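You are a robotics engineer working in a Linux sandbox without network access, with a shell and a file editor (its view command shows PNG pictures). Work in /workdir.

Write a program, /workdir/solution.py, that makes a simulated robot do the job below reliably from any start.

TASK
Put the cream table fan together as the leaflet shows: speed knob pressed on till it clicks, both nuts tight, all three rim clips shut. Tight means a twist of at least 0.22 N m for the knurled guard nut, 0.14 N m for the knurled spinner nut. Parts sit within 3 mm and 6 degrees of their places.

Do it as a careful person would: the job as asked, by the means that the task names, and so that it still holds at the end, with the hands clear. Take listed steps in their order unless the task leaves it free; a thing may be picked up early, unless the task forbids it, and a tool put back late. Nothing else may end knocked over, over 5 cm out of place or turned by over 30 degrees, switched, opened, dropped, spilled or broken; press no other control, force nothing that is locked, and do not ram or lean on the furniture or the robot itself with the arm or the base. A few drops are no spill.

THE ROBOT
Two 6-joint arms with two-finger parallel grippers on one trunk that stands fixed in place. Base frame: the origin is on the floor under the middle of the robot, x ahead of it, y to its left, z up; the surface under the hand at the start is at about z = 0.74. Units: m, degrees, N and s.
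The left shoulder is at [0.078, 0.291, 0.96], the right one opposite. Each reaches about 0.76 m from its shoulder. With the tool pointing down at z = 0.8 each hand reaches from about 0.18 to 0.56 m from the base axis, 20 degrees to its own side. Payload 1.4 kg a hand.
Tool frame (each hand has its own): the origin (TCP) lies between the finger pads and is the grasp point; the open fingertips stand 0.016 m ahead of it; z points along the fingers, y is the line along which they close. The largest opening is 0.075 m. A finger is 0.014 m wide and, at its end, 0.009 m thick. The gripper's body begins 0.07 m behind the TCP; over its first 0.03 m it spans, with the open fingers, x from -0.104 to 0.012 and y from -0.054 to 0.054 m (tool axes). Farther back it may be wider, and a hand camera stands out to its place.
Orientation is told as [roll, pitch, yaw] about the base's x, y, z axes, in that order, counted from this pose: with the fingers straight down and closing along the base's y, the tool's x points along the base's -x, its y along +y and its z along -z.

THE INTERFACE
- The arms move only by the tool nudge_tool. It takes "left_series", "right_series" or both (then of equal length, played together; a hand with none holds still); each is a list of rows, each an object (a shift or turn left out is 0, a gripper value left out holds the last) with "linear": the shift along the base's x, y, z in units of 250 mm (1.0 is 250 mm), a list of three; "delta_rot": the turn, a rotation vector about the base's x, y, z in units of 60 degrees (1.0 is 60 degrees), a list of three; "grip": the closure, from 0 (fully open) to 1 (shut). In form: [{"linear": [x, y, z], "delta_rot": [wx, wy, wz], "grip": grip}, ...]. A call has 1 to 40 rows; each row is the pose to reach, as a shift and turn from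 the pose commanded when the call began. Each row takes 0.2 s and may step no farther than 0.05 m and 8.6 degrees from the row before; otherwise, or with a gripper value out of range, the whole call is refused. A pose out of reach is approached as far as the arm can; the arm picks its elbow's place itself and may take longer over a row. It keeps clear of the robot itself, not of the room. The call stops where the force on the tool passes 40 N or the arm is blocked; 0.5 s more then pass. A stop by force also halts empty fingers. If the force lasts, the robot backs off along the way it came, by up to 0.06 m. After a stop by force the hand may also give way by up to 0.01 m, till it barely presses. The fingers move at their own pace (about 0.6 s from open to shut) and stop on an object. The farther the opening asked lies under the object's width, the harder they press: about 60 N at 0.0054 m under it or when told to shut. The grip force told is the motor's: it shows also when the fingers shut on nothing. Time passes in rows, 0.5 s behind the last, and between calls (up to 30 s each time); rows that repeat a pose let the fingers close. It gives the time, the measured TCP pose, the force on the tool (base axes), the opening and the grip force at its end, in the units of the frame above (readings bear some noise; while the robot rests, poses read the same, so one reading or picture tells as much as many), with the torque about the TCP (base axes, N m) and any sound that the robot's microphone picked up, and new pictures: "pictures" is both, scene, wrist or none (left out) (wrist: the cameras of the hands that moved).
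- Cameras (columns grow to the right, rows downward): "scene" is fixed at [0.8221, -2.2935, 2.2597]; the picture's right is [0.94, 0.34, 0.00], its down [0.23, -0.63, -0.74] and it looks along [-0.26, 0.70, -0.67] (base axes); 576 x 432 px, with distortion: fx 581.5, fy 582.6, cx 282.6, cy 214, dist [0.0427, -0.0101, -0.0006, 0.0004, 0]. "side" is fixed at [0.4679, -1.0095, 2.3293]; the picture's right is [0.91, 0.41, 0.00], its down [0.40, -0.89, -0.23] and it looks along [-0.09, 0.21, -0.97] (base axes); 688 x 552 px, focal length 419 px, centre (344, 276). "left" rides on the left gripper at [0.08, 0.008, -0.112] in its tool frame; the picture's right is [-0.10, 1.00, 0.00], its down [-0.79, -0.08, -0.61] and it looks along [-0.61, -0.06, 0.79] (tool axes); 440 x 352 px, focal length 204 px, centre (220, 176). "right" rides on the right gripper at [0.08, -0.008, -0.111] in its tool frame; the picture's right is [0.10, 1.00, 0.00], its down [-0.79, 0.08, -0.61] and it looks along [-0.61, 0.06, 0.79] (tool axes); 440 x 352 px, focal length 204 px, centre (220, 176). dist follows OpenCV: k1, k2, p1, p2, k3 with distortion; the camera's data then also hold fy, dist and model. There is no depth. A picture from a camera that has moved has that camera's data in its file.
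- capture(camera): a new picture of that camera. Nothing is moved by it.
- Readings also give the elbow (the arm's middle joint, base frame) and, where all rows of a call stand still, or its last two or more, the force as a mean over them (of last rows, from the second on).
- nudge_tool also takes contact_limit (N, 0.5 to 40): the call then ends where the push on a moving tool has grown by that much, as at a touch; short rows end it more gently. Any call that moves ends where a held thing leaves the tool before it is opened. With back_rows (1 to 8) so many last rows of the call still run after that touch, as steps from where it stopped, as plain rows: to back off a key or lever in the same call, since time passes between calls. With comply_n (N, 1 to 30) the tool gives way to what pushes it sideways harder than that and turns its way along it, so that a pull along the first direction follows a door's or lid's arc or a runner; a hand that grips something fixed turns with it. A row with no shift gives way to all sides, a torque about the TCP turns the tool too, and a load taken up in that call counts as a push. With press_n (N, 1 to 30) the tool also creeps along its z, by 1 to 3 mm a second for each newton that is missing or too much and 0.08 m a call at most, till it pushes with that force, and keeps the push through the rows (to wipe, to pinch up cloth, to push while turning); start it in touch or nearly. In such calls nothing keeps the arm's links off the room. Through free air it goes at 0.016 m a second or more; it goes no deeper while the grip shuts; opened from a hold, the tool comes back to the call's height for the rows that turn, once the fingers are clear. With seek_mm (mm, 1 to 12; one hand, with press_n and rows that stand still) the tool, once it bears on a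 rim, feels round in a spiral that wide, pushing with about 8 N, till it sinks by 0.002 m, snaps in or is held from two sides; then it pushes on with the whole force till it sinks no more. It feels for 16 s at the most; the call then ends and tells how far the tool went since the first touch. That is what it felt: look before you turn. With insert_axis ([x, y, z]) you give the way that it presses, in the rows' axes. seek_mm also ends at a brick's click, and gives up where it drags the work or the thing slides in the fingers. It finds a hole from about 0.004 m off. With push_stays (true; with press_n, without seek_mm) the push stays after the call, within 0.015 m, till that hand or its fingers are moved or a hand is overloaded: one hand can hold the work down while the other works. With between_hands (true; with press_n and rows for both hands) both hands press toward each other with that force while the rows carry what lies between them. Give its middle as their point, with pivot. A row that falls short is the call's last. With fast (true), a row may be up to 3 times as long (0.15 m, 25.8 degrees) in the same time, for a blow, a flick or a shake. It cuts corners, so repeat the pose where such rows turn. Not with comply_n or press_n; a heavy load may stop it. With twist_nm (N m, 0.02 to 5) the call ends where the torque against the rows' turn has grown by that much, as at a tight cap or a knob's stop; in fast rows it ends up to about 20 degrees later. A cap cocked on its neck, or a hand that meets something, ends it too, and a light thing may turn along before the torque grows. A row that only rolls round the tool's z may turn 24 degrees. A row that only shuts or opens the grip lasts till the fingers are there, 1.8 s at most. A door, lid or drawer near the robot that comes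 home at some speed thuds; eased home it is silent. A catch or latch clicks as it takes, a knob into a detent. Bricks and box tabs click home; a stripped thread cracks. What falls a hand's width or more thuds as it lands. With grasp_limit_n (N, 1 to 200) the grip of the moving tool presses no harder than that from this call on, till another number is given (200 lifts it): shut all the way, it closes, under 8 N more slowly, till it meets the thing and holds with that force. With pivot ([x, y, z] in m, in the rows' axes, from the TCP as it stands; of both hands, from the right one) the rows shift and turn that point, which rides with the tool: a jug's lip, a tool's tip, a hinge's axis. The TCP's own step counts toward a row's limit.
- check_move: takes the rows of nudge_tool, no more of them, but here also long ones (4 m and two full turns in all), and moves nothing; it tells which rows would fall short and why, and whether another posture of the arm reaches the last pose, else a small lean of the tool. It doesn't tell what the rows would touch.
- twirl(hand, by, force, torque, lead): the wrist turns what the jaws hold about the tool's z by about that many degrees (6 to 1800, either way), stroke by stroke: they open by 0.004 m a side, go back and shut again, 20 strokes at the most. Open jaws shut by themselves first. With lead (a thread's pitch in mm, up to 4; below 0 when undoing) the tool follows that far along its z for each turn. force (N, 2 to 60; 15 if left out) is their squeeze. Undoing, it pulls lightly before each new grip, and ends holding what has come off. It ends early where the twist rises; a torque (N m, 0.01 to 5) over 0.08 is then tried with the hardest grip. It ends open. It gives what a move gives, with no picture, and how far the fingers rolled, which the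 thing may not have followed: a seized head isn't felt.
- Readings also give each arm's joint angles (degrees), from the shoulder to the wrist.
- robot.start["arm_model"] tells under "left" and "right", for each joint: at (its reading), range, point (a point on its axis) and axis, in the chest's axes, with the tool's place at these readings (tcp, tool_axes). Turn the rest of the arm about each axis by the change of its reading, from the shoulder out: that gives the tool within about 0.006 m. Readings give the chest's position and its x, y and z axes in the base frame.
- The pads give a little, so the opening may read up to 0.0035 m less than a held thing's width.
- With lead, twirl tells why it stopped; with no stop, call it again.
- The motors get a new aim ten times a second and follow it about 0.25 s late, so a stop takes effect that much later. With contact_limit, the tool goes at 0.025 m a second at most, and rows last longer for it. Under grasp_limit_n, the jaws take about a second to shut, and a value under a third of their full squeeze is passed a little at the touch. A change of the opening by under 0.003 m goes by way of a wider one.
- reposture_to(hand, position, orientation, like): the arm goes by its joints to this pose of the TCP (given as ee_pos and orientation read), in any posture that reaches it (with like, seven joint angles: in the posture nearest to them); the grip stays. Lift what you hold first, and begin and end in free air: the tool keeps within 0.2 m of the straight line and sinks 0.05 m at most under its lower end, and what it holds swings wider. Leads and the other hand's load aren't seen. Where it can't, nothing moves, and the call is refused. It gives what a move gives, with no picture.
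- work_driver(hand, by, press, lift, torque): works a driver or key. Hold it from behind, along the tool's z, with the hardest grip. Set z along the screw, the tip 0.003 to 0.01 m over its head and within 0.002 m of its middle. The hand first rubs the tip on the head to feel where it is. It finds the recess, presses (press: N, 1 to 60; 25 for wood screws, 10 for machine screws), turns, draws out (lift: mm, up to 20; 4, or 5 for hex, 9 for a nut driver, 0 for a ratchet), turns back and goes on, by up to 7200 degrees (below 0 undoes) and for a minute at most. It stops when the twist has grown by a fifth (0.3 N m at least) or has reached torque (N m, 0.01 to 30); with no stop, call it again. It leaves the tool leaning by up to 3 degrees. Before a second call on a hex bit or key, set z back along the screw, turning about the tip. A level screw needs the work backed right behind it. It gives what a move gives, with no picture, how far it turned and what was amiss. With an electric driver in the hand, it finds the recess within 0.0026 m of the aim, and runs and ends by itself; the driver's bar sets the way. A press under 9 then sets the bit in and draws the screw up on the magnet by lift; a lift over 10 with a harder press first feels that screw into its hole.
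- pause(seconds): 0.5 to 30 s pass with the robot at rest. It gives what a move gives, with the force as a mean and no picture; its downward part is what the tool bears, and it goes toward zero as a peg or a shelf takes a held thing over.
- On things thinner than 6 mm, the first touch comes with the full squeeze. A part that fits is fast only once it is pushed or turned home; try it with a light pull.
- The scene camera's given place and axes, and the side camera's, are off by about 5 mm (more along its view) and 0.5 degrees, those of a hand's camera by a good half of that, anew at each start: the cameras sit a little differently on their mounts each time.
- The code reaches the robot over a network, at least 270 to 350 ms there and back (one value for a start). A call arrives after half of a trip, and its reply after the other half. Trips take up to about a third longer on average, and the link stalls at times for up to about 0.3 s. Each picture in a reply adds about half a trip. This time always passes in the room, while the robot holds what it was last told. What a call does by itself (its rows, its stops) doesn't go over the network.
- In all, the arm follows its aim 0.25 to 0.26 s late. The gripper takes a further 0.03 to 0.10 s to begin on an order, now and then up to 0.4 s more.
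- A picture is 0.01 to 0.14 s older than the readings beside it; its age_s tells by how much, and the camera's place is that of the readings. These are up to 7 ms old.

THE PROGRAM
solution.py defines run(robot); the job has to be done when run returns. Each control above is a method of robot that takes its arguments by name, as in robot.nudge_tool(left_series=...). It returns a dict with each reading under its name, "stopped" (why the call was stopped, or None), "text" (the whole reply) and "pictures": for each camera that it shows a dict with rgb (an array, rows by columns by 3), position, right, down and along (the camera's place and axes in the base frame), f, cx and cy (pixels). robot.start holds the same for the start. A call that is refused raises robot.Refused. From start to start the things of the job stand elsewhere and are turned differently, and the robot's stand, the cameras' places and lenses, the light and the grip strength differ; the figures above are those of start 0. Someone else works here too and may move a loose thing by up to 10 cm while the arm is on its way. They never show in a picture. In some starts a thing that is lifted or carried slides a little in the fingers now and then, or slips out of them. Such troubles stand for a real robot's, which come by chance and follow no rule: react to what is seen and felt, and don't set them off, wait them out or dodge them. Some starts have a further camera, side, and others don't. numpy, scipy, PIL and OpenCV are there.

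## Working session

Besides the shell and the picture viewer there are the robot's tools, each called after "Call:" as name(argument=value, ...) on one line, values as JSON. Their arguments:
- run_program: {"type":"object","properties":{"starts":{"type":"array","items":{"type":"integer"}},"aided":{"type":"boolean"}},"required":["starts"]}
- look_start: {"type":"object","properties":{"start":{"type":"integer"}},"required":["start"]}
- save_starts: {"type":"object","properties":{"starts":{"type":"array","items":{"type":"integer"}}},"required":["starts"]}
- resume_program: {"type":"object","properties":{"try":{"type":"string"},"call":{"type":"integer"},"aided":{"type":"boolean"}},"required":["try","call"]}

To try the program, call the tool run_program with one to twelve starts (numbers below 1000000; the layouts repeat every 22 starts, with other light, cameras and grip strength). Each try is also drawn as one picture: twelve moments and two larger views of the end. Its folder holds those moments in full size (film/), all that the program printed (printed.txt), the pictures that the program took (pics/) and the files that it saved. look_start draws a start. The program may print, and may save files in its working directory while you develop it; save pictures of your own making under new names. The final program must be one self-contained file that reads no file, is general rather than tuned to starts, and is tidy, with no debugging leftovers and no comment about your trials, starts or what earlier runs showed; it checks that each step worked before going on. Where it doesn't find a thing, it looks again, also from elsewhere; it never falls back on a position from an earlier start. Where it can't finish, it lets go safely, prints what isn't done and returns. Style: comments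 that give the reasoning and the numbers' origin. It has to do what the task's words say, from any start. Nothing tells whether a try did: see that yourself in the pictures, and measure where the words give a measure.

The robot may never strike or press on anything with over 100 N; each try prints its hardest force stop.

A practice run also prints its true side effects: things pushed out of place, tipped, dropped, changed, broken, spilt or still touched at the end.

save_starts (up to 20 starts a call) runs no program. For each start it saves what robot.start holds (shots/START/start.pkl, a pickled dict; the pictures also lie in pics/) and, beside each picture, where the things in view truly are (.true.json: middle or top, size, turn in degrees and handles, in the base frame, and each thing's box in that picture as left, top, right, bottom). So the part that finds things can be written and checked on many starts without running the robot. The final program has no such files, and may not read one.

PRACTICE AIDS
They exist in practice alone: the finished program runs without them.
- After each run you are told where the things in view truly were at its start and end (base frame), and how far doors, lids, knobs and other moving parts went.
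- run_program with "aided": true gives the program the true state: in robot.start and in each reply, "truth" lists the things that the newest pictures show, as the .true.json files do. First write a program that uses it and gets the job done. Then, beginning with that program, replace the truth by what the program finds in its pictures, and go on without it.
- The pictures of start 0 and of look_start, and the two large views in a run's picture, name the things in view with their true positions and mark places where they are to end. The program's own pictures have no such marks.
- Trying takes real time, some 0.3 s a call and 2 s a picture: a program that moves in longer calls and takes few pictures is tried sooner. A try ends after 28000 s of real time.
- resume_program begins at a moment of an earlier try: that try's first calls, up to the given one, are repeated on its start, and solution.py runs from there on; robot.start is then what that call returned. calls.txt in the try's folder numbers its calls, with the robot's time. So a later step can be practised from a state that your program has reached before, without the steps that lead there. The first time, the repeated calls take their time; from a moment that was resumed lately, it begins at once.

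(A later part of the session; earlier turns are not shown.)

```bash
cd /workdir && ls -la . src dev && wc -l src/*.py dev/*.py
```

```text
.:
total 40
drwxr-xr-x  8 agent agent 4096 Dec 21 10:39 .
drwxr-xr-x 22 root  root  4096 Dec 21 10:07 ..
drwxr-xr-x  4 agent agent 4096 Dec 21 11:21 dev
drwxr-xr-x  2 agent agent 4096 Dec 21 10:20 pics
drwxr-xr-x 17 agent agent 4096 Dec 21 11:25 runs
drwxr-xr-x 42 agent agent 4096 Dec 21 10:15 shots
-rw-r--r--  1 agent agent  656 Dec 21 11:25 solution.py
drwxr-xr-x  2 agent agent 4096 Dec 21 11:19 src
drwxr-xr-x  3 agent agent 4096 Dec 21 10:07 start0

dev:
total 156
drwxr-xr-x 4 agent agent  4096 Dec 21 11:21 .
drwxr-xr-x 8 agent agent  4096 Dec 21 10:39 ..
drwxr-xr-x 2 agent agent  4096 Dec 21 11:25 __pycache__
-rw-r--r-- 1 agent agent 12945 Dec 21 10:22 calposes.pkl
-rw-r--r-- 1 agent agent 55730 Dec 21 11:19 core.py
-rw-r--r-- 1 agent agent   583 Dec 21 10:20 crop.py
-rw-r--r-- 1 agent agent  6244 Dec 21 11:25 exp.py
-rw-r--r-- 1 agent agent  2622 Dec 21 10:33 fitkin.py
-rw-r--r-- 1 agent agent  1044 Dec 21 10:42 harness.py
-rw-r--r-- 1 agent agent  1684 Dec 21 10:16 kin.py
-rw-r--r-- 1 agent agent  2477 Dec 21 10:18 lib.py
-rw-r--r-- 1 agent agent  2173 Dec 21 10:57 meas.py
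-rw-r--r-- 1 agent agent   179 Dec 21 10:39 mk.py
-rw-r--r-- 1 agent agent   631 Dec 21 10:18 mont.py
-rw-r--r-- 1 agent agent   981 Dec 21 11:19 offline.py
-rw-r--r-- 1 agent agent  2649 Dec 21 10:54 rect.py
-rw-r--r-- 1 agent agent  4676 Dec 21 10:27 sfm.py
drwxr-xr-x 2 agent agent  4096 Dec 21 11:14 state
-rw-r--r-- 1 agent agent  6559 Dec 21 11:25 steps.py
-rw-r--r-- 1 agent agent  1416 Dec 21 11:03 survey.py

src:
total 80
drwxr-xr-x 2 agent agent  4096 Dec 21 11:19 .
drwxr-xr-x 8 agent agent  4096 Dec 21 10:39 ..
-rw-r--r-- 1 agent agent 11846 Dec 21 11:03 a_base.py
-rw-r--r-- 1 agent agent  9492 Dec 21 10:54 b_calib.py
-rw-r--r-- 1 agent agent  6914 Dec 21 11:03 c_move.py
-rw-r--r-- 1 agent agent  8821 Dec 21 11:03 d_fit.py
-rw-r--r-- 1 agent agent  5588 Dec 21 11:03 e_shapes.py
-rw-r--r-- 1 agent agent  8248 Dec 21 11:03 f_plan.py
-rw-r--r-- 1 agent agent  4821 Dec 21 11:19 h_carry.py
   277 src/a_base.py
   193 src/b_calib.py
   149 src/c_move.py
   173 src/d_fit.py
   103 src/e_shapes.py
   164 src/f_plan.py
    96 src/h_carry.py
  1155 dev/core.py
    10 dev/crop.py
    98 dev/exp.py
    44 dev/fitkin.py
    21 dev/harness.py
    34 dev/kin.py
    39 dev/lib.py
    36 dev/meas.py
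     3 dev/mk.py
    13 dev/mont.py
    19 dev/offline.py
    43 dev/rect.py
    76 dev/sfm.py
   100 dev/steps.py
    30 dev/survey.py
  2876 total
```

```bash
cd /workdir && cat src/a_base.py src/b_calib.py
```

```text
import cv2
import numpy as np
import scipy.sparse as sparse
from scipy.spatial import cKDTree
from scipy.spatial.distance import cdist
from scipy.spatial.transform import Rotation

HANDS = ("left", "right")
UP = np.array([0.0, 0.0, 1.0])
TABLE = 0.74                        # height of the bench, from the task
DOWN = np.diag([-1.0, 1.0, -1.0])   # tool axes at orientation [0, 0, 0]
OPEN = 0.075                        # widest opening of the fingers
REAL_JOINTS = [0, 1, 3, 4, 5, 6]    # the readings list a third joint that does not move


class Trouble(Exception):
    """A step that cannot be done."""


# ---------------------------------------------------------------- geometry

def norm(v):
    return np.linalg.norm(v, axis=-1)


def unit(v):
    return np.asarray(v) / np.maximum(norm(v), 1e-12)[..., None]


def turn(rotvec):
    """Rotation matrices of rotation vectors (radians)."""
    rotvec = np.asarray(rotvec, float)
    return Rotation.from_rotvec(rotvec.reshape(-1, 3)).as_matrix().reshape(rotvec.shape + (3,))


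def rotvec(R):
    return Rotation.from_matrix(np.reshape(R, (-1, 3, 3))).as_rotvec().reshape(np.shape(R)[:-1])


def about(axis, degrees):
    return turn(np.radians(degrees)[..., None] * np.asarray(axis, float))


def spin(degrees):
    return about(UP, np.asarray(degrees, float))


def inverse(R):
    return np.swapaxes(R, -1, -2)


def apply(R, v):
    return np.einsum("...ij,...j->...i", R, v)


def wrap(degrees, period=360.0):
    return (degrees + period / 2) % period - period / 2


def bearing(v):
    v = np.asarray(v)
    return np.degrees(np.arctan2(v[..., 1], v[..., 0]))


def heading(degrees):
    a = np.radians(degrees)
    return np.stack([np.cos(a), np.sin(a), np.zeros_like(a)], -1)


def angle_about(axis, u, v):
    """Signed angle (radians) that takes u to v round the axis."""
    return np.arctan2(np.cross(u, v) @ axis, (u * v).sum(-1) - (u @ axis) * (v @ axis))


def tool(azimuth, lean, roll=0.0):
    """Tool axes: fingers leaning from straight down towards an azimuth, then rolled."""
    return spin(azimuth) @ about([0, -1, 0], np.asarray(lean, float)) @ DOWN @ spin(roll)


# ---------------------------------------------------------------- arms

class Chain:
    """Geometry of a six-joint arm, given at the joint angles `home`."""

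    def __init__(self, home, limits, points, axes, tcp, frame):
        self.home, self.limits, self.points, self.axes, self.tcp, self.frame = home, limits, points, axes, tcp, frame

    def moved(self, shift, R):
        return Chain(self.home, self.limits, self.points @ R.T + shift, self.axes @ R.T,
                     R @ self.tcp + shift, R @ self.frame)

    def forward(self, q):
        """TCP, tool axes, and each joint's point and axis, for any stack of joint angles."""
        R, t = np.broadcast_to(np.eye(3), q.shape[:-1] + (3, 3)), np.zeros(q.shape[:-1] + (3,))
        points, axes = [], []
        for i in range(6):
            points.append(R @ self.points[i] + t)
            axes.append(R @ self.axes[i])
            R = R @ turn((q[..., i] - self.home[i])[..., None] * self.axes[i])
            t = points[-1] - R @ self.points[i]
        return R @ self.tcp + t, R @ self.frame, np.stack(points, -2), np.stack(axes, -2)

    def solve(self, p, R):
        """Joint angles (elbow up) for any stack of poses; NaN where out of reach.

        Joints 2 to 4 are parallel and joints 5 and 6 meet in a point that lies in the
        arm's plane, so the angles follow one after the other."""
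        P, A = self.points, self.axes
        normal, z0 = A[1], self.frame[:, 2]
        wrist0 = P[5] + A[5] * ((P[4] - P[5]) @ A[5])
        wrist = p + R @ (self.frame.T @ (wrist0 - self.tcp))
        d1 = angle_about(A[0], np.cross(normal, UP), wrist - P[0])
        undo = turn(-d1[..., None] * A[0])
        wrist, R = apply(undo, wrist - P[0]) + P[0], undo @ R
        side = np.sign(np.cross(normal, z0) @ A[4])
        pitch = angle_about(normal, A[4], side * np.cross(normal, R[..., 2]))
        pitched = turn(pitch[..., None] * normal)
        R = inverse(pitched) @ R
        d5 = angle_about(A[4], z0, R[..., 2])
        d6 = angle_about(A[5], self.frame[:, 0], apply(turn(-d5[..., None] * A[4]), R[..., 0]))
        span = wrist + pitched @ (P[3] - wrist0) - P[1]
        upper, fore = P[2] - P[1], P[3] - P[2]
        bend = (norm(span) ** 2 - upper @ upper - fore @ fore) / (2 * norm(upper) * norm(fore))
        d3 = np.arccos(np.clip(bend, -1, 1)) - angle_about(normal, upper, fore)
        d2 = angle_about(normal, upper + turn(d3[..., None] * normal) @ fore, span)
        q = self.home + np.stack([d1, d2, d3, pitch - d2 - d3, d5, d6], -1)
        middle = self.limits.mean(1)
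        q = middle + wrap(q - middle, 2 * np.pi)
        return np.where((np.abs(bend) < 1)[..., None], q, np.nan)


class Arm:
    """One arm: its readings, and the errors that separate them from the truth."""

    # Rough masses (kg) of the links behind joints 2 to 6; they only shape the sag,
    # whose size is calibrated.
    MASSES = (1.3, 0.9, 0.4, 0.4, 0.7)
    # The errors: 6 joint zeros (rad); the camera's shift (m) and turn (rad) on its mount; the sag
    # of joints 2 to 4 (rad per N m); the shoulder's shift and turn on the trunk.
    EXPECTED = np.r_[np.zeros(12), np.radians([0.05, 0.13, 0.33]), np.zeros(6)]
    SPREAD = np.r_[np.radians([2, 0.5, 0.5, 2, 2, 2]), [0.004] * 3, np.radians([0.25] * 3),
                   np.radians([0.015, 0.05, 0.08]), [0.0015] * 3, np.radians([0.3] * 3)]
    # Play in the gears (rad): the upright first joint trails its motor, the wrist
    # joints hang to the side that gravity pulls them to.
    TRAIL = np.radians(0.11)
    HANG = np.radians([0, 0, 0, 0.2, 0.25, 0])

    def __init__(self, start, name):
        model = start["arm_model"][name]
        self.name = name
        self.side = 1 if name == "left" else -1
        self.told = Chain(np.radians(model["at"])[REAL_JOINTS], np.radians(model["range"])[REAL_JOINTS],
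                          np.array(model["point"])[REAL_JOINTS], unit(np.array(model["axis"])[REAL_JOINTS]),
                          np.array(model["tcp"]), turn(rotvec(np.array(model["tool_axes"]).T))
                          ).moved(np.array(start["chest position"]), np.array(start["chest axes"]).T)
        self.levelled = self.told       # the same arm, once the trunk's own lean is known
        self.q = self.told.home.copy()  # joint readings
        self.trailing = 0.0             # side of the first joint's play, -1 to 1
        self.set_errors(self.EXPECTED)

    def set_errors(self, errors):
        self.errors = errors.copy()
        self.shoulder = self.levelled.points[0]
        R = turn(errors[18:21])
        chain = self.levelled.moved(errors[15:18] + self.shoulder - R @ self.shoulder, R)
        self.forward, self.solve = chain.forward, chain.solve

    def margin(self, q):
        """Degrees by which true joint angles keep from the nearest limit (-99 where out of reach)."""
        q = q - self.errors[:6]
        room = np.degrees(np.minimum(q - self.told.limits[:, 0], self.told.limits[:, 1] - q))
        return np.nan_to_num(room.min(-1), nan=-99.0)

    def weight(self, q):
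        """Torque of gravity about each joint."""
        _, R, P, A = self.told.forward(q)
        middles = ((P[..., 1, :] + P[..., 2, :]) / 2, (P[..., 2, :] + P[..., 3, :]) / 2,
                   P[..., 3, :], P[..., 4, :], P[..., 5, :] + 0.03 * R[..., 2])
        torque = np.zeros(q.shape)
        for link, (middle, mass) in enumerate(zip(middles, self.MASSES), 1):
            moment = np.cross(middle[..., None, :] - P, -9.8 * mass * UP)
            torque[..., :link + 1] += (moment * A).sum(-1)[..., :link + 1]
        return torque

    def bias(self, q, trailing):
        """What the true joint angles have beyond the readings q."""
        torque = self.weight(q)
        bias = self.errors[:6] + self.HANG * np.tanh(torque / 0.1)
        bias[..., 0] -= self.TRAIL * trailing
        bias[..., 1:4] += self.errors[12:15] * torque[..., 1:4]
        return bias

    def correct(self, q, trailing, p, R):
        """True pose of something on the hand that is read at p, R."""
        p0, R0 = self.told.forward(q)[:2]
        p1, R1 = self.forward(q + self.bias(q, trailing))[:2]
        return p1 + R1 @ R0.T @ (p - p0), R1 @ R0.T @ R

    def note(self, reply):
        """Take over the readings of a reply."""
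        axes = Rotation.from_euler("xyz", reply[self.name + "_orientation"], degrees=True).as_matrix() @ DOWN
        self.read = np.array(reply[self.name + "_ee_pos"]), axes
        q = np.radians(reply[self.name + "_joint angles"])[REAL_JOINTS]
        finer = self.told.solve(*self.read)     # the pose is told more finely than the angles
        if np.abs(finer - q).max() < 0.02:
            q = finer
        self.trailing = float(np.clip(self.trailing + (q[0] - self.q[0]) / self.TRAIL, -1, 1))
        self.q = q
        self.width = reply[self.name + "_grip_width"]
        self.force = np.array(reply[self.name + "_wrist_force"])
        self.torque = np.array(reply[self.name + "_torque"])

    def pose(self):
        """True pose of the tool."""
        return self.correct(self.q, self.trailing, *self.read)

    def joints(self):
        """True joint angles."""
        return self.q + self.bias(self.q, self.trailing)

    def reading_for(self, q):
        """The poses that are read when the true joint angles are q."""
        near = q - self.bias(q - self.errors[:6], self.trailing)
        return self.told.forward(q - self.bias(near, self.trailing))[:2]


# ---------------------------------------------------------------- cameras

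class View:
    """A picture of a hand's camera, with the camera's true place."""

    def __init__(self, arm, picture, other):
        self.arm, self.q, self.trailing = arm, arm.q.copy(), arm.trailing
        self.width, self.read_tool = arm.width, arm.read
        self.others = hand_solids(other.pose(), other.width)
        self.rgb = np.asarray(picture["rgb"])[..., :3]
        self.f = picture["f"]
        # The data count from a pixel's corner, the arrays from its middle.
        self.centre = np.array([picture["cx"], picture["cy"]]) - 0.5
        axes = np.array([picture["right"], picture["down"], picture["along"]]).T
        self.read = np.array(picture["position"], float), turn(rotvec(axes))
        self.p, self.R = self.modelled()
        self._levels = self._covered = None

    def modelled(self):
        """The camera's place as the arm's readings and errors give it."""
        p, R = self.arm.correct(self.q, self.trailing, *self.read)
        hand = R @ self.read[1].T @ self.read_tool[1]
        return p + hand @ self.arm.errors[6:9], turn(hand @ self.arm.errors[9:12]) @ R

    def tool(self):
        """The tool's pose that goes with the camera's place."""
        p, R = self.arm.correct(self.q, self.trailing, *self.read_tool)
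        eye, axes = self.modelled()
        return self.p + self.R @ axes.T @ (p - eye), self.R @ axes.T @ R

    def levels(self):
        if self._levels is None:
            self._levels = cv2.GaussianBlur(self.rgb.astype(np.float32), (0, 0), 0.5)
        return self._levels

    def covered(self):
        if self._covered is None:
            self._covered = gripper_mask(self, 2)
        return self._covered

    def project(self, points):
        local = (points - self.p) @ self.R
        return self.f * local[..., :2] / np.maximum(local[..., 2:], 1e-3) + self.centre

    def rays(self, pixels):
        flat = (np.asarray(pixels, float) - self.centre) / self.f
        return unit(np.concatenate([flat, np.ones_like(flat[..., :1])], -1) @ self.R.T)

    def on_plane(self, pixels, z):
        rays = self.rays(pixels)
        return self.p + rays * ((z - self.p[2]) / rays[..., 2:])


# ---------------------------------------------------------------- calibration
# The readings lie degrees off the truth, mostly by constant errors of the joints' zeros.
# These are found by asking that every spot of the room that several pictures show be one
# point in space (a bundle adjustment).

def find_spots(view):
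    """Store the picture's SIFT spots, leaving out the gripper, which rides with the camera."""
    mask = (~gripper_mask(view, 8)).astype(np.uint8)
    grey = cv2.cvtColor(view.rgb, cv2.COLOR_RGB2GRAY)
    spots, looks = cv2.SIFT_create(1500, contrastThreshold=0.012).detectAndCompute(grey, mask)
    if looks is None:
        spots, looks = [], np.ones((0, 128), np.float32)
    # OpenCV's doubled first octave shifts the spots by a quarter pixel.
    view.spots = (np.array([s.pt for s in spots]).reshape(-1, 2) - 0.25 - view.centre) / view.f
    view.looks = np.sqrt(looks / looks.sum(1, keepdims=True))


def match_spots(a, b, slack):
    """Index pairs of spots that look alike and whose rays meet within the slack (rad)."""
    if min(len(a.spots), len(b.spots)) < 10 or a.R[:, 2] @ b.R[:, 2] < 0.3:
        return []
    likeness = a.looks @ b.looks.T
    first, best = np.arange(len(likeness)), likeness.argmax(1)
    two = np.sqrt(np.maximum(2 + 2 * np.partition(-likeness, 1, axis=1)[:, :2], 0))
    good = (two[:, 0] < 0.8 * two[:, 1]) & (likeness.argmax(0)[best] == first)
    i, j = first[good], best[good]
    ray_a, ray_b = (v.rays(v.spots[k] * v.f + v.centre) for v, k in ((a, i), (b, j)))
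    line = unit(b.p - a.p)
    off = np.abs((np.cross(line, ray_a) * ray_b).sum(1))
    good = off < slack * np.maximum(norm(np.cross(line, ray_a)), norm(np.cross(line, ray_b)))
    i, j = i[good], j[good]
    if slack > 0.05:    # too loose to sort out false pairs: these must agree among themselves
        if len(i) < 14:
            return []
        agree = cv2.findEssentialMat(a.spots[i], b.spots[j], np.eye(3), cv2.RANSAC, 0.99, 0.8 / a.f)[1]
        if agree is None or agree.sum() < 14:
            return []
        i, j = i[agree[:, 0] > 0], j[agree[:, 0] > 0]
    return list(zip(i, j))


def link_spots(views, slack):
    """Points in space, and for each sighting its view, its point and its place in the picture."""
    parent = {}

    def root(key):
        while parent.setdefault(key, key) != key:
            key = parent[key]
        return key

    for a in range(len(views)):
        for b in range(a):
            for i, j in match_spots(views[a], views[b], slack):
                parent[root((a, i))] = root((b, j))
    tracks = {}
    for key in list(parent):
        tracks.setdefault(root(key), []).append(key)
    points, sightings = [], []
    for track in tracks.values():
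        if len({v for v, _ in track}) < len(track):
            continue
        eyes = np.array([views[v].p for v, _ in track])
        rays = unit(np.array([views[v].R @ np.r_[views[v].spots[i], 1] for v, i in track]))
        across = np.eye(3) - rays[:, :, None] * rays[:, None, :]
        point = np.linalg.solve(across.sum(0) + 1e-9 * np.eye(3), apply(across, eyes).sum(0))
        depth = ((point - eyes) * rays).sum(1)
        if depth.min() > 0.12 and depth.max() < 5 and (norm(apply(across, point - eyes)) / depth).max() < slack:
            sightings += [(v, len(points), *views[v].spots[i]) for v, i in track]
            points.append(point)
    return np.array(points), np.array(sightings)


def adjust(arms, views, points, sightings, tolerances):
    """Gauss-Newton on the arms' errors, the cameras' places and the points.

    The tolerance (pixels) beyond which a sighting loses its weight shrinks round by round."""
    seen_in, seen = sightings[:, 0].astype(int), sightings[:, 1].astype(int)
    count, f = len(views), views[0].f
    first_point, first_error = 6 * count, 6 * count + 3 * len(points)
    kinds = len(Arm.SPREAD)
    size = first_error + kinds * len(arms)
    # What the model cannot explain of a camera's place: about 0.7 mm and 0.12 degrees.
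    trust = 1 / np.r_[[0.0007] * 3, np.radians([0.12] * 3)]

    def misfit(view):
        p, R = view.modelled()
        return trust * np.r_[view.p - p, rotvec(view.R @ R.T)]

    for tolerance in tolerances:
        axes = np.array([v.R for v in views])[seen_in]
        offset = points[seen] - np.array([v.p for v in views])[seen_in]
        local = apply(inverse(axes), offset)
        depth = np.maximum(local[:, 2:], 0.02)
        residual = f * (local[:, :2] / depth - sightings[:, 2:])
        weight = 1 / (0.4 * np.sqrt(1 + (norm(residual) / tolerance) ** 2))    # spots are good to 0.4 px
        slope = np.concatenate([np.broadcast_to(np.eye(2), (len(local), 2, 2)),
                                -(local[:, :2] / depth)[..., None]], 2)
        by_point = (f * weight / depth[:, 0])[:, None, None] * slope @ inverse(axes)
        values = np.concatenate([-by_point, np.cross(by_point, offset[:, None]), by_point], 2)
        columns = np.c_[6 * seen_in[:, None] + np.arange(6), first_point + 3 * seen[:, None] + np.arange(3)]
        blocks = [sparse.csr_matrix((values.ravel(), np.repeat(columns, 2, 0).ravel(),
                                     9 * np.arange(2 * len(local) + 1)), (2 * len(local), size))]
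        residuals = [(residual * weight[:, None]).ravel()]
        for k, view in enumerate(views):
            base = first_error + kinds * arms.index(view.arm)
            block = sparse.lil_matrix((6, size))
            block[:, 6 * k:6 * k + 6] = np.diag(trust)
            block[:, base:base + kinds] = -trust[:, None] * camera_slopes(view)
            blocks.append(block)
            residuals.append(misfit(view))
        for k, arm in enumerate(arms):
            blocks.append(sparse.diags(1 / arm.SPREAD, first_error + kinds * k, (kinds, size)))
            residuals.append((arm.errors - arm.EXPECTED) / arm.SPREAD)
        J = sparse.vstack(blocks).tocsr()
        step = -solve_with_points(J.T @ J + 10 * sparse.identity(size), J.T @ np.concatenate(residuals),
                                  first_point, first_error)
        for view, change in zip(views, step[:first_point].reshape(-1, 6)):
            view.p, view.R = view.p + change[:3], turn(change[3:]) @ view.R
        points += step[first_point:first_error].reshape(-1, 3)
        for arm, change in zip(arms, step[first_error:].reshape(-1, kinds)):
            arm.set_errors(arm.errors + change)
    return norm(residual)


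def solve_with_points(H, g, first, end):
    """Solve H x = g, where the unknowns from first to end are points that only tie to the others."""
    H = H.tocsr()
    rest = np.r_[:first, end:H.shape[0]]
    own = H[first:end, first:end].tobsr((3, 3))
    own.data = np.linalg.inv(own.data)
    tie = H[rest][:, first:end]
    passed = tie @ own
    x = np.zeros(len(g))
    x[rest] = np.linalg.solve((H[rest][:, rest] - passed @ tie.T).toarray(), g[rest] - passed @ g[first:end])
    x[first:end] = own @ (g[first:end] - tie.T @ x[rest])
    return x


def camera_slopes(view):
    """How each of the arm's errors shifts and turns the camera."""
    _, hand, points, axes = view.arm.forward(view.q + view.arm.errors[:6])
    slopes = np.zeros((6, len(Arm.SPREAD)))
    slopes[:, :6] = np.c_[np.cross(axes, view.p - points), axes].T
    slopes[:3, 6:9] = slopes[3:, 9:12] = hand
    slopes[:, 12:15] = slopes[:, 1:4] * view.arm.weight(view.q)[1:4]
    slopes[:, 15:] = np.eye(6)
    slopes[:3, 18:] = np.cross(np.eye(3), view.p - view.arm.shoulder).T
    return slopes


def calibrate(arms, views, rough):
    """Fit the arms' errors to the views; returns the points of the room that were found."""
    for view in views:
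        if not hasattr(view, "spots"):
            find_spots(view)
    # At first the cameras may be 6 degrees off each; after that a pair of rays must nearly meet.
    rounds = [(0.2, np.geomspace(15, 0.8, 10))] * rough + [(0.012, np.geomspace(1.5, 0.5, 5))]
    for slack, tolerances in rounds:
        points, sightings = link_spots(views, slack)
        if len(points) < 100:
            raise Trouble("the pictures have too little in common to calibrate the arms")
        misses = adjust(arms, views, points, sightings, tolerances)
    return points[np.bincount(sightings[misses < 0.8, 1].astype(int), minlength=len(points)) >= 3]


def fit_plane(points, tolerances, stiffness=0.0):
    """Slopes and height at x = y = 0 of the near-level plane that most of the points lie in."""
    A = np.c_[points[:, :2], np.ones(len(points))]
    plane = np.array([0, 0, np.median(points[:, 2])])
    for tolerance in tolerances:
        weight = 1 / (1 + ((A @ plane - points[:, 2]) / tolerance) ** 2) ** 2
        plane = np.linalg.solve(A.T @ (A * weight[:, None]) + np.diag([stiffness, stiffness, 0]),
                                A.T @ (weight * points[:, 2]))
    return plane


def level(arms, views, plane, height):
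    """Turn the robot and its views so that a plane becomes level, at a given height; returns the move.

    The trunk itself leans by a degree or so, which no reading and no joint's zero tells."""
    R = turn(np.cross(unit(np.r_[-plane[:2], 1]), UP))
    chest = np.array([0, 0, 0.96])
    shift = chest - R @ chest
    if height is not None:
        shift[2] = height - (R @ [0, 0, plane[2]])[2]
    for arm in arms:
        arm.levelled = arm.levelled.moved(shift, R)
        arm.set_errors(arm.errors)
    for view in views:
        view.p, view.R = R @ view.p + shift, R @ view.R
    return shift, R
```

```bash
cd /workdir && cat src/c_move.py src/d_fit.py
```

```text
# ---------------------------------------------------------------- clearance

# Cross-sections of a finger: tool z, least and greatest x, thickness (from the task's
# figures and from the outline that one hand's camera sees of the other).
FINGER = np.array([[0.016, -0.008, 0.007, 0.006], [0.008, -0.015, 0.008, 0.009], [0.0, -0.021, 0.008, 0.010],
                   [-0.012, -0.031, 0.009, 0.014], [-0.025, -0.043, 0.009, 0.020], [-0.04, -0.058, 0.010, 0.030],
                   [-0.053, -0.092, 0.011, 0.038], [-0.066, -0.095, 0.012, 0.038]])
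FINGER_POINTS = np.array([[x, y, z] for z, x0, x1, thick in FINGER for y in (0.0, thick)
                          for x in np.linspace(x0, x1, 2 + int((x1 - x0) / 0.014))])
# Balls (x, y, z, radius) round the gripper's body, its motor, the camera and the camera's stalk.
HAND_BALLS = np.array([[x, y, -0.078, 0.017] for x in (-0.088, -0.06, -0.032, -0.004) for y in (-0.039, -0.013, 0.013, 0.039)]
                      + [[-0.044, 0, z, 0.031] for z in (-0.105, -0.135, -0.165)]
                      + [[0.088, y, -0.12, 0.016] for y in (-0.007, 0.007)]
                      + [[x, 0, -0.121, 0.012] for x in (0.02, 0.04, 0.06)])
FINGER_COUNT = 2 * len(FINGER_POINTS)


def arm_balls(arm, q, width):
    """Centres and radii of balls that cover the fingers (first), the hand and the arm."""
    p, R, P, _ = arm.forward(q)
    finger = FINGER_POINTS + [0, width / 2, 0]
    local = np.r_[finger, finger * [1, -1, 1], HAND_BALLS[:, :3]]
    along = np.linspace(0, 1, 6)[:, None]
    centres = np.concatenate([p[..., None, :] + local @ inverse(R), P[..., 4:5, :],
                              P[..., 3:4, :] * (1 - along) + P[..., 2:3, :] * along], -2)
    return centres, np.r_[np.zeros(FINGER_COUNT), HAND_BALLS[:, 3], 0.04, [0.045] * 6]


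def tube(inner, outer, low, high, centre=(0.0, 0.0)):
    """Distance function of an upright tube; with an inner radius of 0 it is a full cylinder."""
    def distance(points):
        radius = norm(points[..., :2] - centre)
        out = np.maximum(radius - outer, inner - radius) if inner else radius - outer
        up = np.maximum(points[..., 2] - high, low - points[..., 2])
        return np.hypot(np.maximum(out, 0), np.maximum(up, 0)) + np.minimum(np.maximum(out, up), 0)
    return distance


def box(centre, half, R=np.eye(3)):
    """Distance function of a box."""
    def distance(points):
        out = np.abs((points - centre) @ R) - half
        return norm(np.maximum(out, 0)) + np.minimum(out.max(-1), 0)
    return distance


def bench(points):
    return points[..., 2] - TABLE


def clearance(obstacles, centres, radii):
    gap = np.full(centres.shape[:-2], 1.0)
    for distance in obstacles:
        gap = np.minimum(gap, (distance(centres) - radii).min(-1))
    return gap


def blend(start, end, shares):
    """Poses on the straight way between two poses."""
    (p0, R0), (p1, R1) = start, end
    shares = np.asarray(shares, float)[:, None]
    return p0 + shares * (p1 - p0), turn(shares * rotvec(R1 @ R0.T)) @ R0


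# ---------------------------------------------------------------- motion

class Body:
    """The robot's controls, in true poses."""

    def __init__(self, robot):
        self.robot = robot
        self.arms = [Arm(robot.start, name) for name in HANDS]
        self.left, self.right = self.arms
        self.take(robot.start)

    def other(self, arm):
        return self.left if arm is self.right else self.right

    def take(self, reply):
        for arm in self.arms:
            arm.note(reply)
        self.reply = reply
        return reply

    def call(self, control, **options):
        return self.take(getattr(self.robot, control)(**options))

    def look(self, arm):
        return View(arm, self.robot.capture(camera=arm.name)["pictures"][arm.name], self.other(arm))

    def rows(self, arm, p, R, grip=None):
        """Rows that take the read pose to the read poses p, R."""
        rows = [{"linear": (shift / 0.25).tolist(), "delta_rot": (np.degrees(swing) / 60).tolist()}
                for shift, swing in zip(p - arm.read[0], rotvec(R @ arm.read[1].T))]
        if grip is not None:
            for row in rows:
                row["grip"] = grip
        return rows

    def play(self, arm, rows, **options):
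        return self.call("nudge_tool", **{arm.name + "_series": rows}, **options)

    def follow(self, arm, path, step=0.035, swing=7.5, width=None, **options):
        """Follow a dense path of true joint angles, easing in and out; returns the last reply."""
        p, R = arm.reading_for(path)
        p, R = np.r_[[arm.read[0]], p], np.r_[[arm.read[1]], R]
        cost = np.maximum(norm(np.diff(p, axis=0)) / step, np.degrees(norm(rotvec(R[1:] @ inverse(R[:-1])))) / swing)
        cost = np.r_[0, np.cumsum(cost + 1e-9)]
        count = int(np.ceil(cost[-1])) + 1
        pace = np.r_[0.5, np.ones(count - 2), 0.5] if count > 2 else np.ones(1)
        places = np.interp(np.cumsum(pace) / pace.sum() * cost[-1], cost, np.arange(len(cost)))
        poses = [blend((p[k], R[k]), (p[k + 1], R[k + 1]), [place - k])
                 for place, k in zip(places, np.minimum(places.astype(int), len(p) - 2))]
        p, R = np.concatenate([a for a, _ in poses]), np.concatenate([b for _, b in poses])
        grip = None if width is None else float(np.clip(1 - width / OPEN, 0, 1))
        for first in range(0, len(p), 39):
            if first:   # go on from the last row, wherever the soft arm has come to rest
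                arm.read = p[first - 1], R[first - 1]
            rows = self.rows(arm, p[first:first + 39], R[first:first + 39], grip)
            reply = self.play(arm, rows + rows[-1:], **options)
            if reply["stopped"]:
                break
        return reply

    def line(self, arm, p, R=None, **options):
        """Go straight to a true pose."""
        start = arm.pose()
        path = arm.solve(*blend(start, (np.asarray(p, float), start[1] if R is None else R), np.linspace(0, 1, 21)[1:]))
        if np.isnan(path).any():
            raise Trouble(f"the {arm.name} hand cannot reach {np.round(p, 3)}")
        return self.follow(arm, path, **options)

    def settle(self, arm, p, R=None, within=0.0006, tries=6):
        """Work off what the soft joints leave undone of a small move."""
        R = arm.pose()[1] if R is None else R
        for _ in range(tries):
            now = arm.pose()
            miss, askew = p - now[0], rotvec(R @ now[1].T)
            if norm(miss) < within and np.degrees(norm(askew)) < 1000 * within:
                break
            self.line(arm, p, R, step=0.01, swing=4)
        return norm(p - arm.pose()[0])

    def grip(self, arm, width, force=200.0):
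        """Open the fingers to a width, or shut them (width 0) with a force."""
        row = {"grip": float(np.clip(1 - width / OPEN, 0, 1))}
        return self.play(arm, [row] * 3, grasp_limit_n=force)


# ---------------------------------------------------------------- fitting shapes to pictures

def circle(radius, z, centre=(0.0, 0.0)):
    count = 72 if radius > 0.03 else 36
    return heading(np.arange(count) * 360 / count) * radius + [*centre, z]


def lathe(*profile, centre=(0.0, 0.0)):
    return np.concatenate([circle(radius, z, centre) for radius, z in profile])


def block(x, y, z):
    return np.array([[a, b, c] for a in x for b in y for c in z])


def hull_of(pixels):
    """Indices of the convex outline, in the order in which (dy, -dx) points outward."""
    return cv2.convexHull(pixels.astype(np.float32), clockwise=False, returnPoints=False)[:, 0]


def inside(outline, pixels, grow):
    """Which pixels lie in a convex outline that is grown by so many pixels."""
    sides = unit(np.roll(outline, -1, 0) - outline)
    normals = np.c_[sides[:, 1], -sides[:, 0]]
    return (pixels @ normals.T - (outline * normals).sum(1)).max(1) < grow


def hand_solids(tool_pose, width):
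    """Convex pieces of a hand: each finger in two parts, the body and the motor."""
    finger = FINGER_POINTS + [0, width / 2, 0]
    parts = [piece * [1, side, 1] for side in (1, -1)
             for piece in (finger[finger[:, 2] > -0.045], finger[finger[:, 2] < -0.035])]
    parts += [block((-0.104, 0.012), (-0.054, 0.054), (-0.056, -0.09)),
              lathe((0.03, -0.09), (0.03, -0.2), centre=(-0.044, 0))]
    return [tool_pose[0] + part @ tool_pose[1].T for part in parts]


def gripper_mask(view, grow):
    """Pixels that the camera's own gripper covers."""
    mask = np.zeros(view.rgb.shape[:2], np.uint8)
    for solid in hand_solids(view.tool(), view.width):
        cv2.fillConvexPoly(mask, cv2.convexHull(view.project(solid).round().astype(np.int32)), 1)
    return cv2.dilate(mask, np.ones((2 * grow + 1,) * 2, np.uint8)) > 0


class Shape:
    """What a thing shows to a camera, in its own frame (z up from its foot).

    solids: convex clouds of points; the outline of their union counts.
    marks:  convex clouds that stand out from the solids by their colour.
    rings:  flat closed curves, each with what to expect of the brightness: +1 brighter inside,
            -1 darker inside, 0 either, WIRE a thin bright line."""

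    def __init__(self, solids=(), marks=(), rings=()):
        self.solids, self.marks, self.rings = list(solids), list(marks), list(rings)

    def contour(self, view, pose, covers):
        """Visible contour points (own frame), their outward normals in the picture, and their kinds."""
        place = lambda points: pose[0] + points @ pose[1].T

        def outline(points):
            pixels = view.project(points)
            return pixels[hull_of(pixels)], norm(points.mean(0) - view.p)

        in_front = lambda points: ((points - view.p) @ view.R[:, 2]).min() > 0.03
        blinds = [outline(c) for c in covers if in_front(c)]
        own = [outline(place(s)) for s in self.solids]
        found = [np.zeros((0, 6))]
        items = [(s, 0) for s in self.solids + self.marks] + self.rings
        for k, (points, kind) in enumerate(items):
            if not in_front(place(points)):
                continue
            pixels = view.project(place(points))
            order = hull_of(pixels)
            order = np.r_[order, order[0]]
            length = np.r_[0, np.cumsum(norm(np.diff(pixels[order], axis=0)))]
            at = np.arange(0.5, length[-1], max(1.5, length[-1] / 150))
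            walk = lambda values, s: np.stack([np.interp(s % length[-1], length, c) for c in values[order].T], 1)
            local = walk(points, at)
            world = place(local)
            where, tangent = view.project(world), unit(walk(pixels, at + 1) - walk(pixels, at - 1))
            keep = ((where > 4) & (where < np.array(view.rgb.shape[1::-1]) - 5)).all(1)
            keep[keep] = ~view.covered()[where[keep, 1].astype(int), where[keep, 0].astype(int)]
            for shade, depth in blinds:
                keep &= ~(inside(shade, where, 2) & (norm(world - view.p) > depth - 0.01))
            for j, (shade, depth) in enumerate(own):
                if k < len(own) and j != k:
                    keep &= ~inside(shade, where, 1)
                elif len(own) <= k < len(own) + len(self.marks):
                    keep &= ~(inside(shade, where, 1) & (norm(place(points).mean(0) - view.p) > depth + 0.004))
            found.append(np.c_[local, tangent[:, 1], -tangent[:, 0], np.full(len(at), kind)][keep])
        found = np.concatenate(found)
        return found[:, :3], found[:, 3:5], found[:, 5]


WIRE = 2


def find_edges(view, pixels, normals, kinds, reach):
    """How far along each normal the best edge lies (pixels), and how strong it is."""
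    steps = np.arange(-reach - 2, reach + 2.01, 0.5)
    spots = pixels[:, None] + steps[:, None] * normals[:, None]
    along = normals[:, None, ::-1] * [1, -1]
    profile = sum(cv2.remap(view.levels(), (spots + s * along).astype(np.float32), None, cv2.INTER_CUBIC,
                            borderMode=cv2.BORDER_REPLICATE) for s in (-0.7, 0, 0.7)) / 3
    slope = profile[:, 4:-2] - profile[:, 2:-4]
    light = profile.mean(2)
    ridge = light[:, 3:-3] - (light[:, :-6] + light[:, 6:]) / 2
    kinds = kinds[:, None]
    # A change of hue counts double: cream and the bench may be equally bright.
    mean = slope.mean(2)
    strength = np.sqrt(mean ** 2 + 4 * slope.var(2))
    strength = np.where(kinds == 0, strength, np.where(kinds == WIRE, ridge, strength * (kinds * mean < 0)))
    steps = steps[3:-3]
    peak = (strength[:, 1:-1] >= strength[:, :-2]) & (strength[:, 1:-1] > strength[:, 2:])
    worth = peak * np.sqrt(np.maximum(strength[:, 1:-1], 0)) * np.exp(-0.5 * (steps[1:-1] / reach) ** 2)
    row, best = np.arange(len(pixels)), worth.argmax(1) + 1
    a, b, c = (strength[row, best + d] for d in (-1, 0, 1))
    offset = steps[best] + 0.5 * np.clip((a - c) / np.minimum(2 * (a - 2 * b + c), -1e-6), -0.5, 0.5)
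    return offset, b * (worth.max(1) > 0)


class Fit:
    """A pose found by fit(), with the share of the visible contour that the pictures bear out."""

    def __init__(self, pose, support, count, spread):
        self.pose, self.support, self.count, self.spread = pose, support, count, spread
        self.p, self.R = pose
        self.yaw = float(bearing(self.R[:, 0]))
        self.tilt = float(np.degrees(np.arccos(np.clip(self.R[2, 2], -1, 1))))


EDGE = 6.0      # grey levels per pixel from which a change is an edge, not grain


def fit(shape, views, guess, doubt, reaches=(4, 3, 2, 1.5, 1.5), covers=()):
    """Move a shape from a guessed pose till its contours lie on the edges in the views.

    doubt: how far the guess may be off along x, y, z (m) and about them (degrees)."""
    p, R = guess
    prior = 1 / np.maximum(np.r_[doubt[:3], np.radians(doubt[3:])], 1e-7) ** 2
    for reach in reaches:
        slopes, offsets, strengths, owners = [], [], [], []
        for k, view in enumerate(views):
            local, normals, kinds = shape.contour(view, (p, R), list(covers) + view.others)
            if len(local) < 6:
                continue
            lever = local @ R.T
            offset, strength = find_edges(view, view.project(p + lever), normals, kinds, reach)
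            seen = (p + lever - view.p) @ view.R
            by_shift = np.c_[normals, -(normals * seen[:, :2]).sum(1) / seen[:, 2]] * (view.f / seen[:, 2:]) @ view.R.T
            slopes.append(np.c_[by_shift, np.cross(lever, by_shift), kinds != WIRE])
            offsets.append(offset)
            strengths.append(strength)
            owners.append(np.full(len(local), k))
        if not slopes:
            return Fit(guess, 0.0, 0, np.full(6, 1.0))
        slopes, offsets, strengths, owners = map(np.concatenate, (slopes, offsets, strengths, owners))
        # Glare swells or shrinks a whole outline a little; each view gets a term for that.
        J = np.c_[slopes[:, :6], slopes[:, 6:] * (owners[:, None] == np.arange(len(views)))]
        pull = np.r_[prior, np.full(len(views), 1 / 0.25 ** 2)]
        away = np.r_[p - guess[0], rotvec(R @ guess[1].T), np.zeros(len(views))]
        step = np.zeros(J.shape[1])
        for tolerance in np.geomspace(reach, reach / 4, 4):
            # Neighbouring contour points err together, so each counts as good to a pixel only.
            weight = np.clip(strengths / (2 * EDGE), 0, 1) ** 2 / (1 + ((offsets - J @ step) / tolerance) ** 2) ** 2
            normal = J.T @ (J * weight[:, None]) + np.diag(pull)
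            step = np.linalg.solve(normal, J.T @ (weight * offsets) - pull * away)
        p, R = p + step[:3], turn(step[3:6]) @ R
    good = (np.abs(offsets - J @ step) < 0.8) & (strengths > EDGE)
    return Fit((p, R), float(good.mean()), int(good.sum()), np.sqrt(np.diag(np.linalg.inv(normal))[:6]))
```

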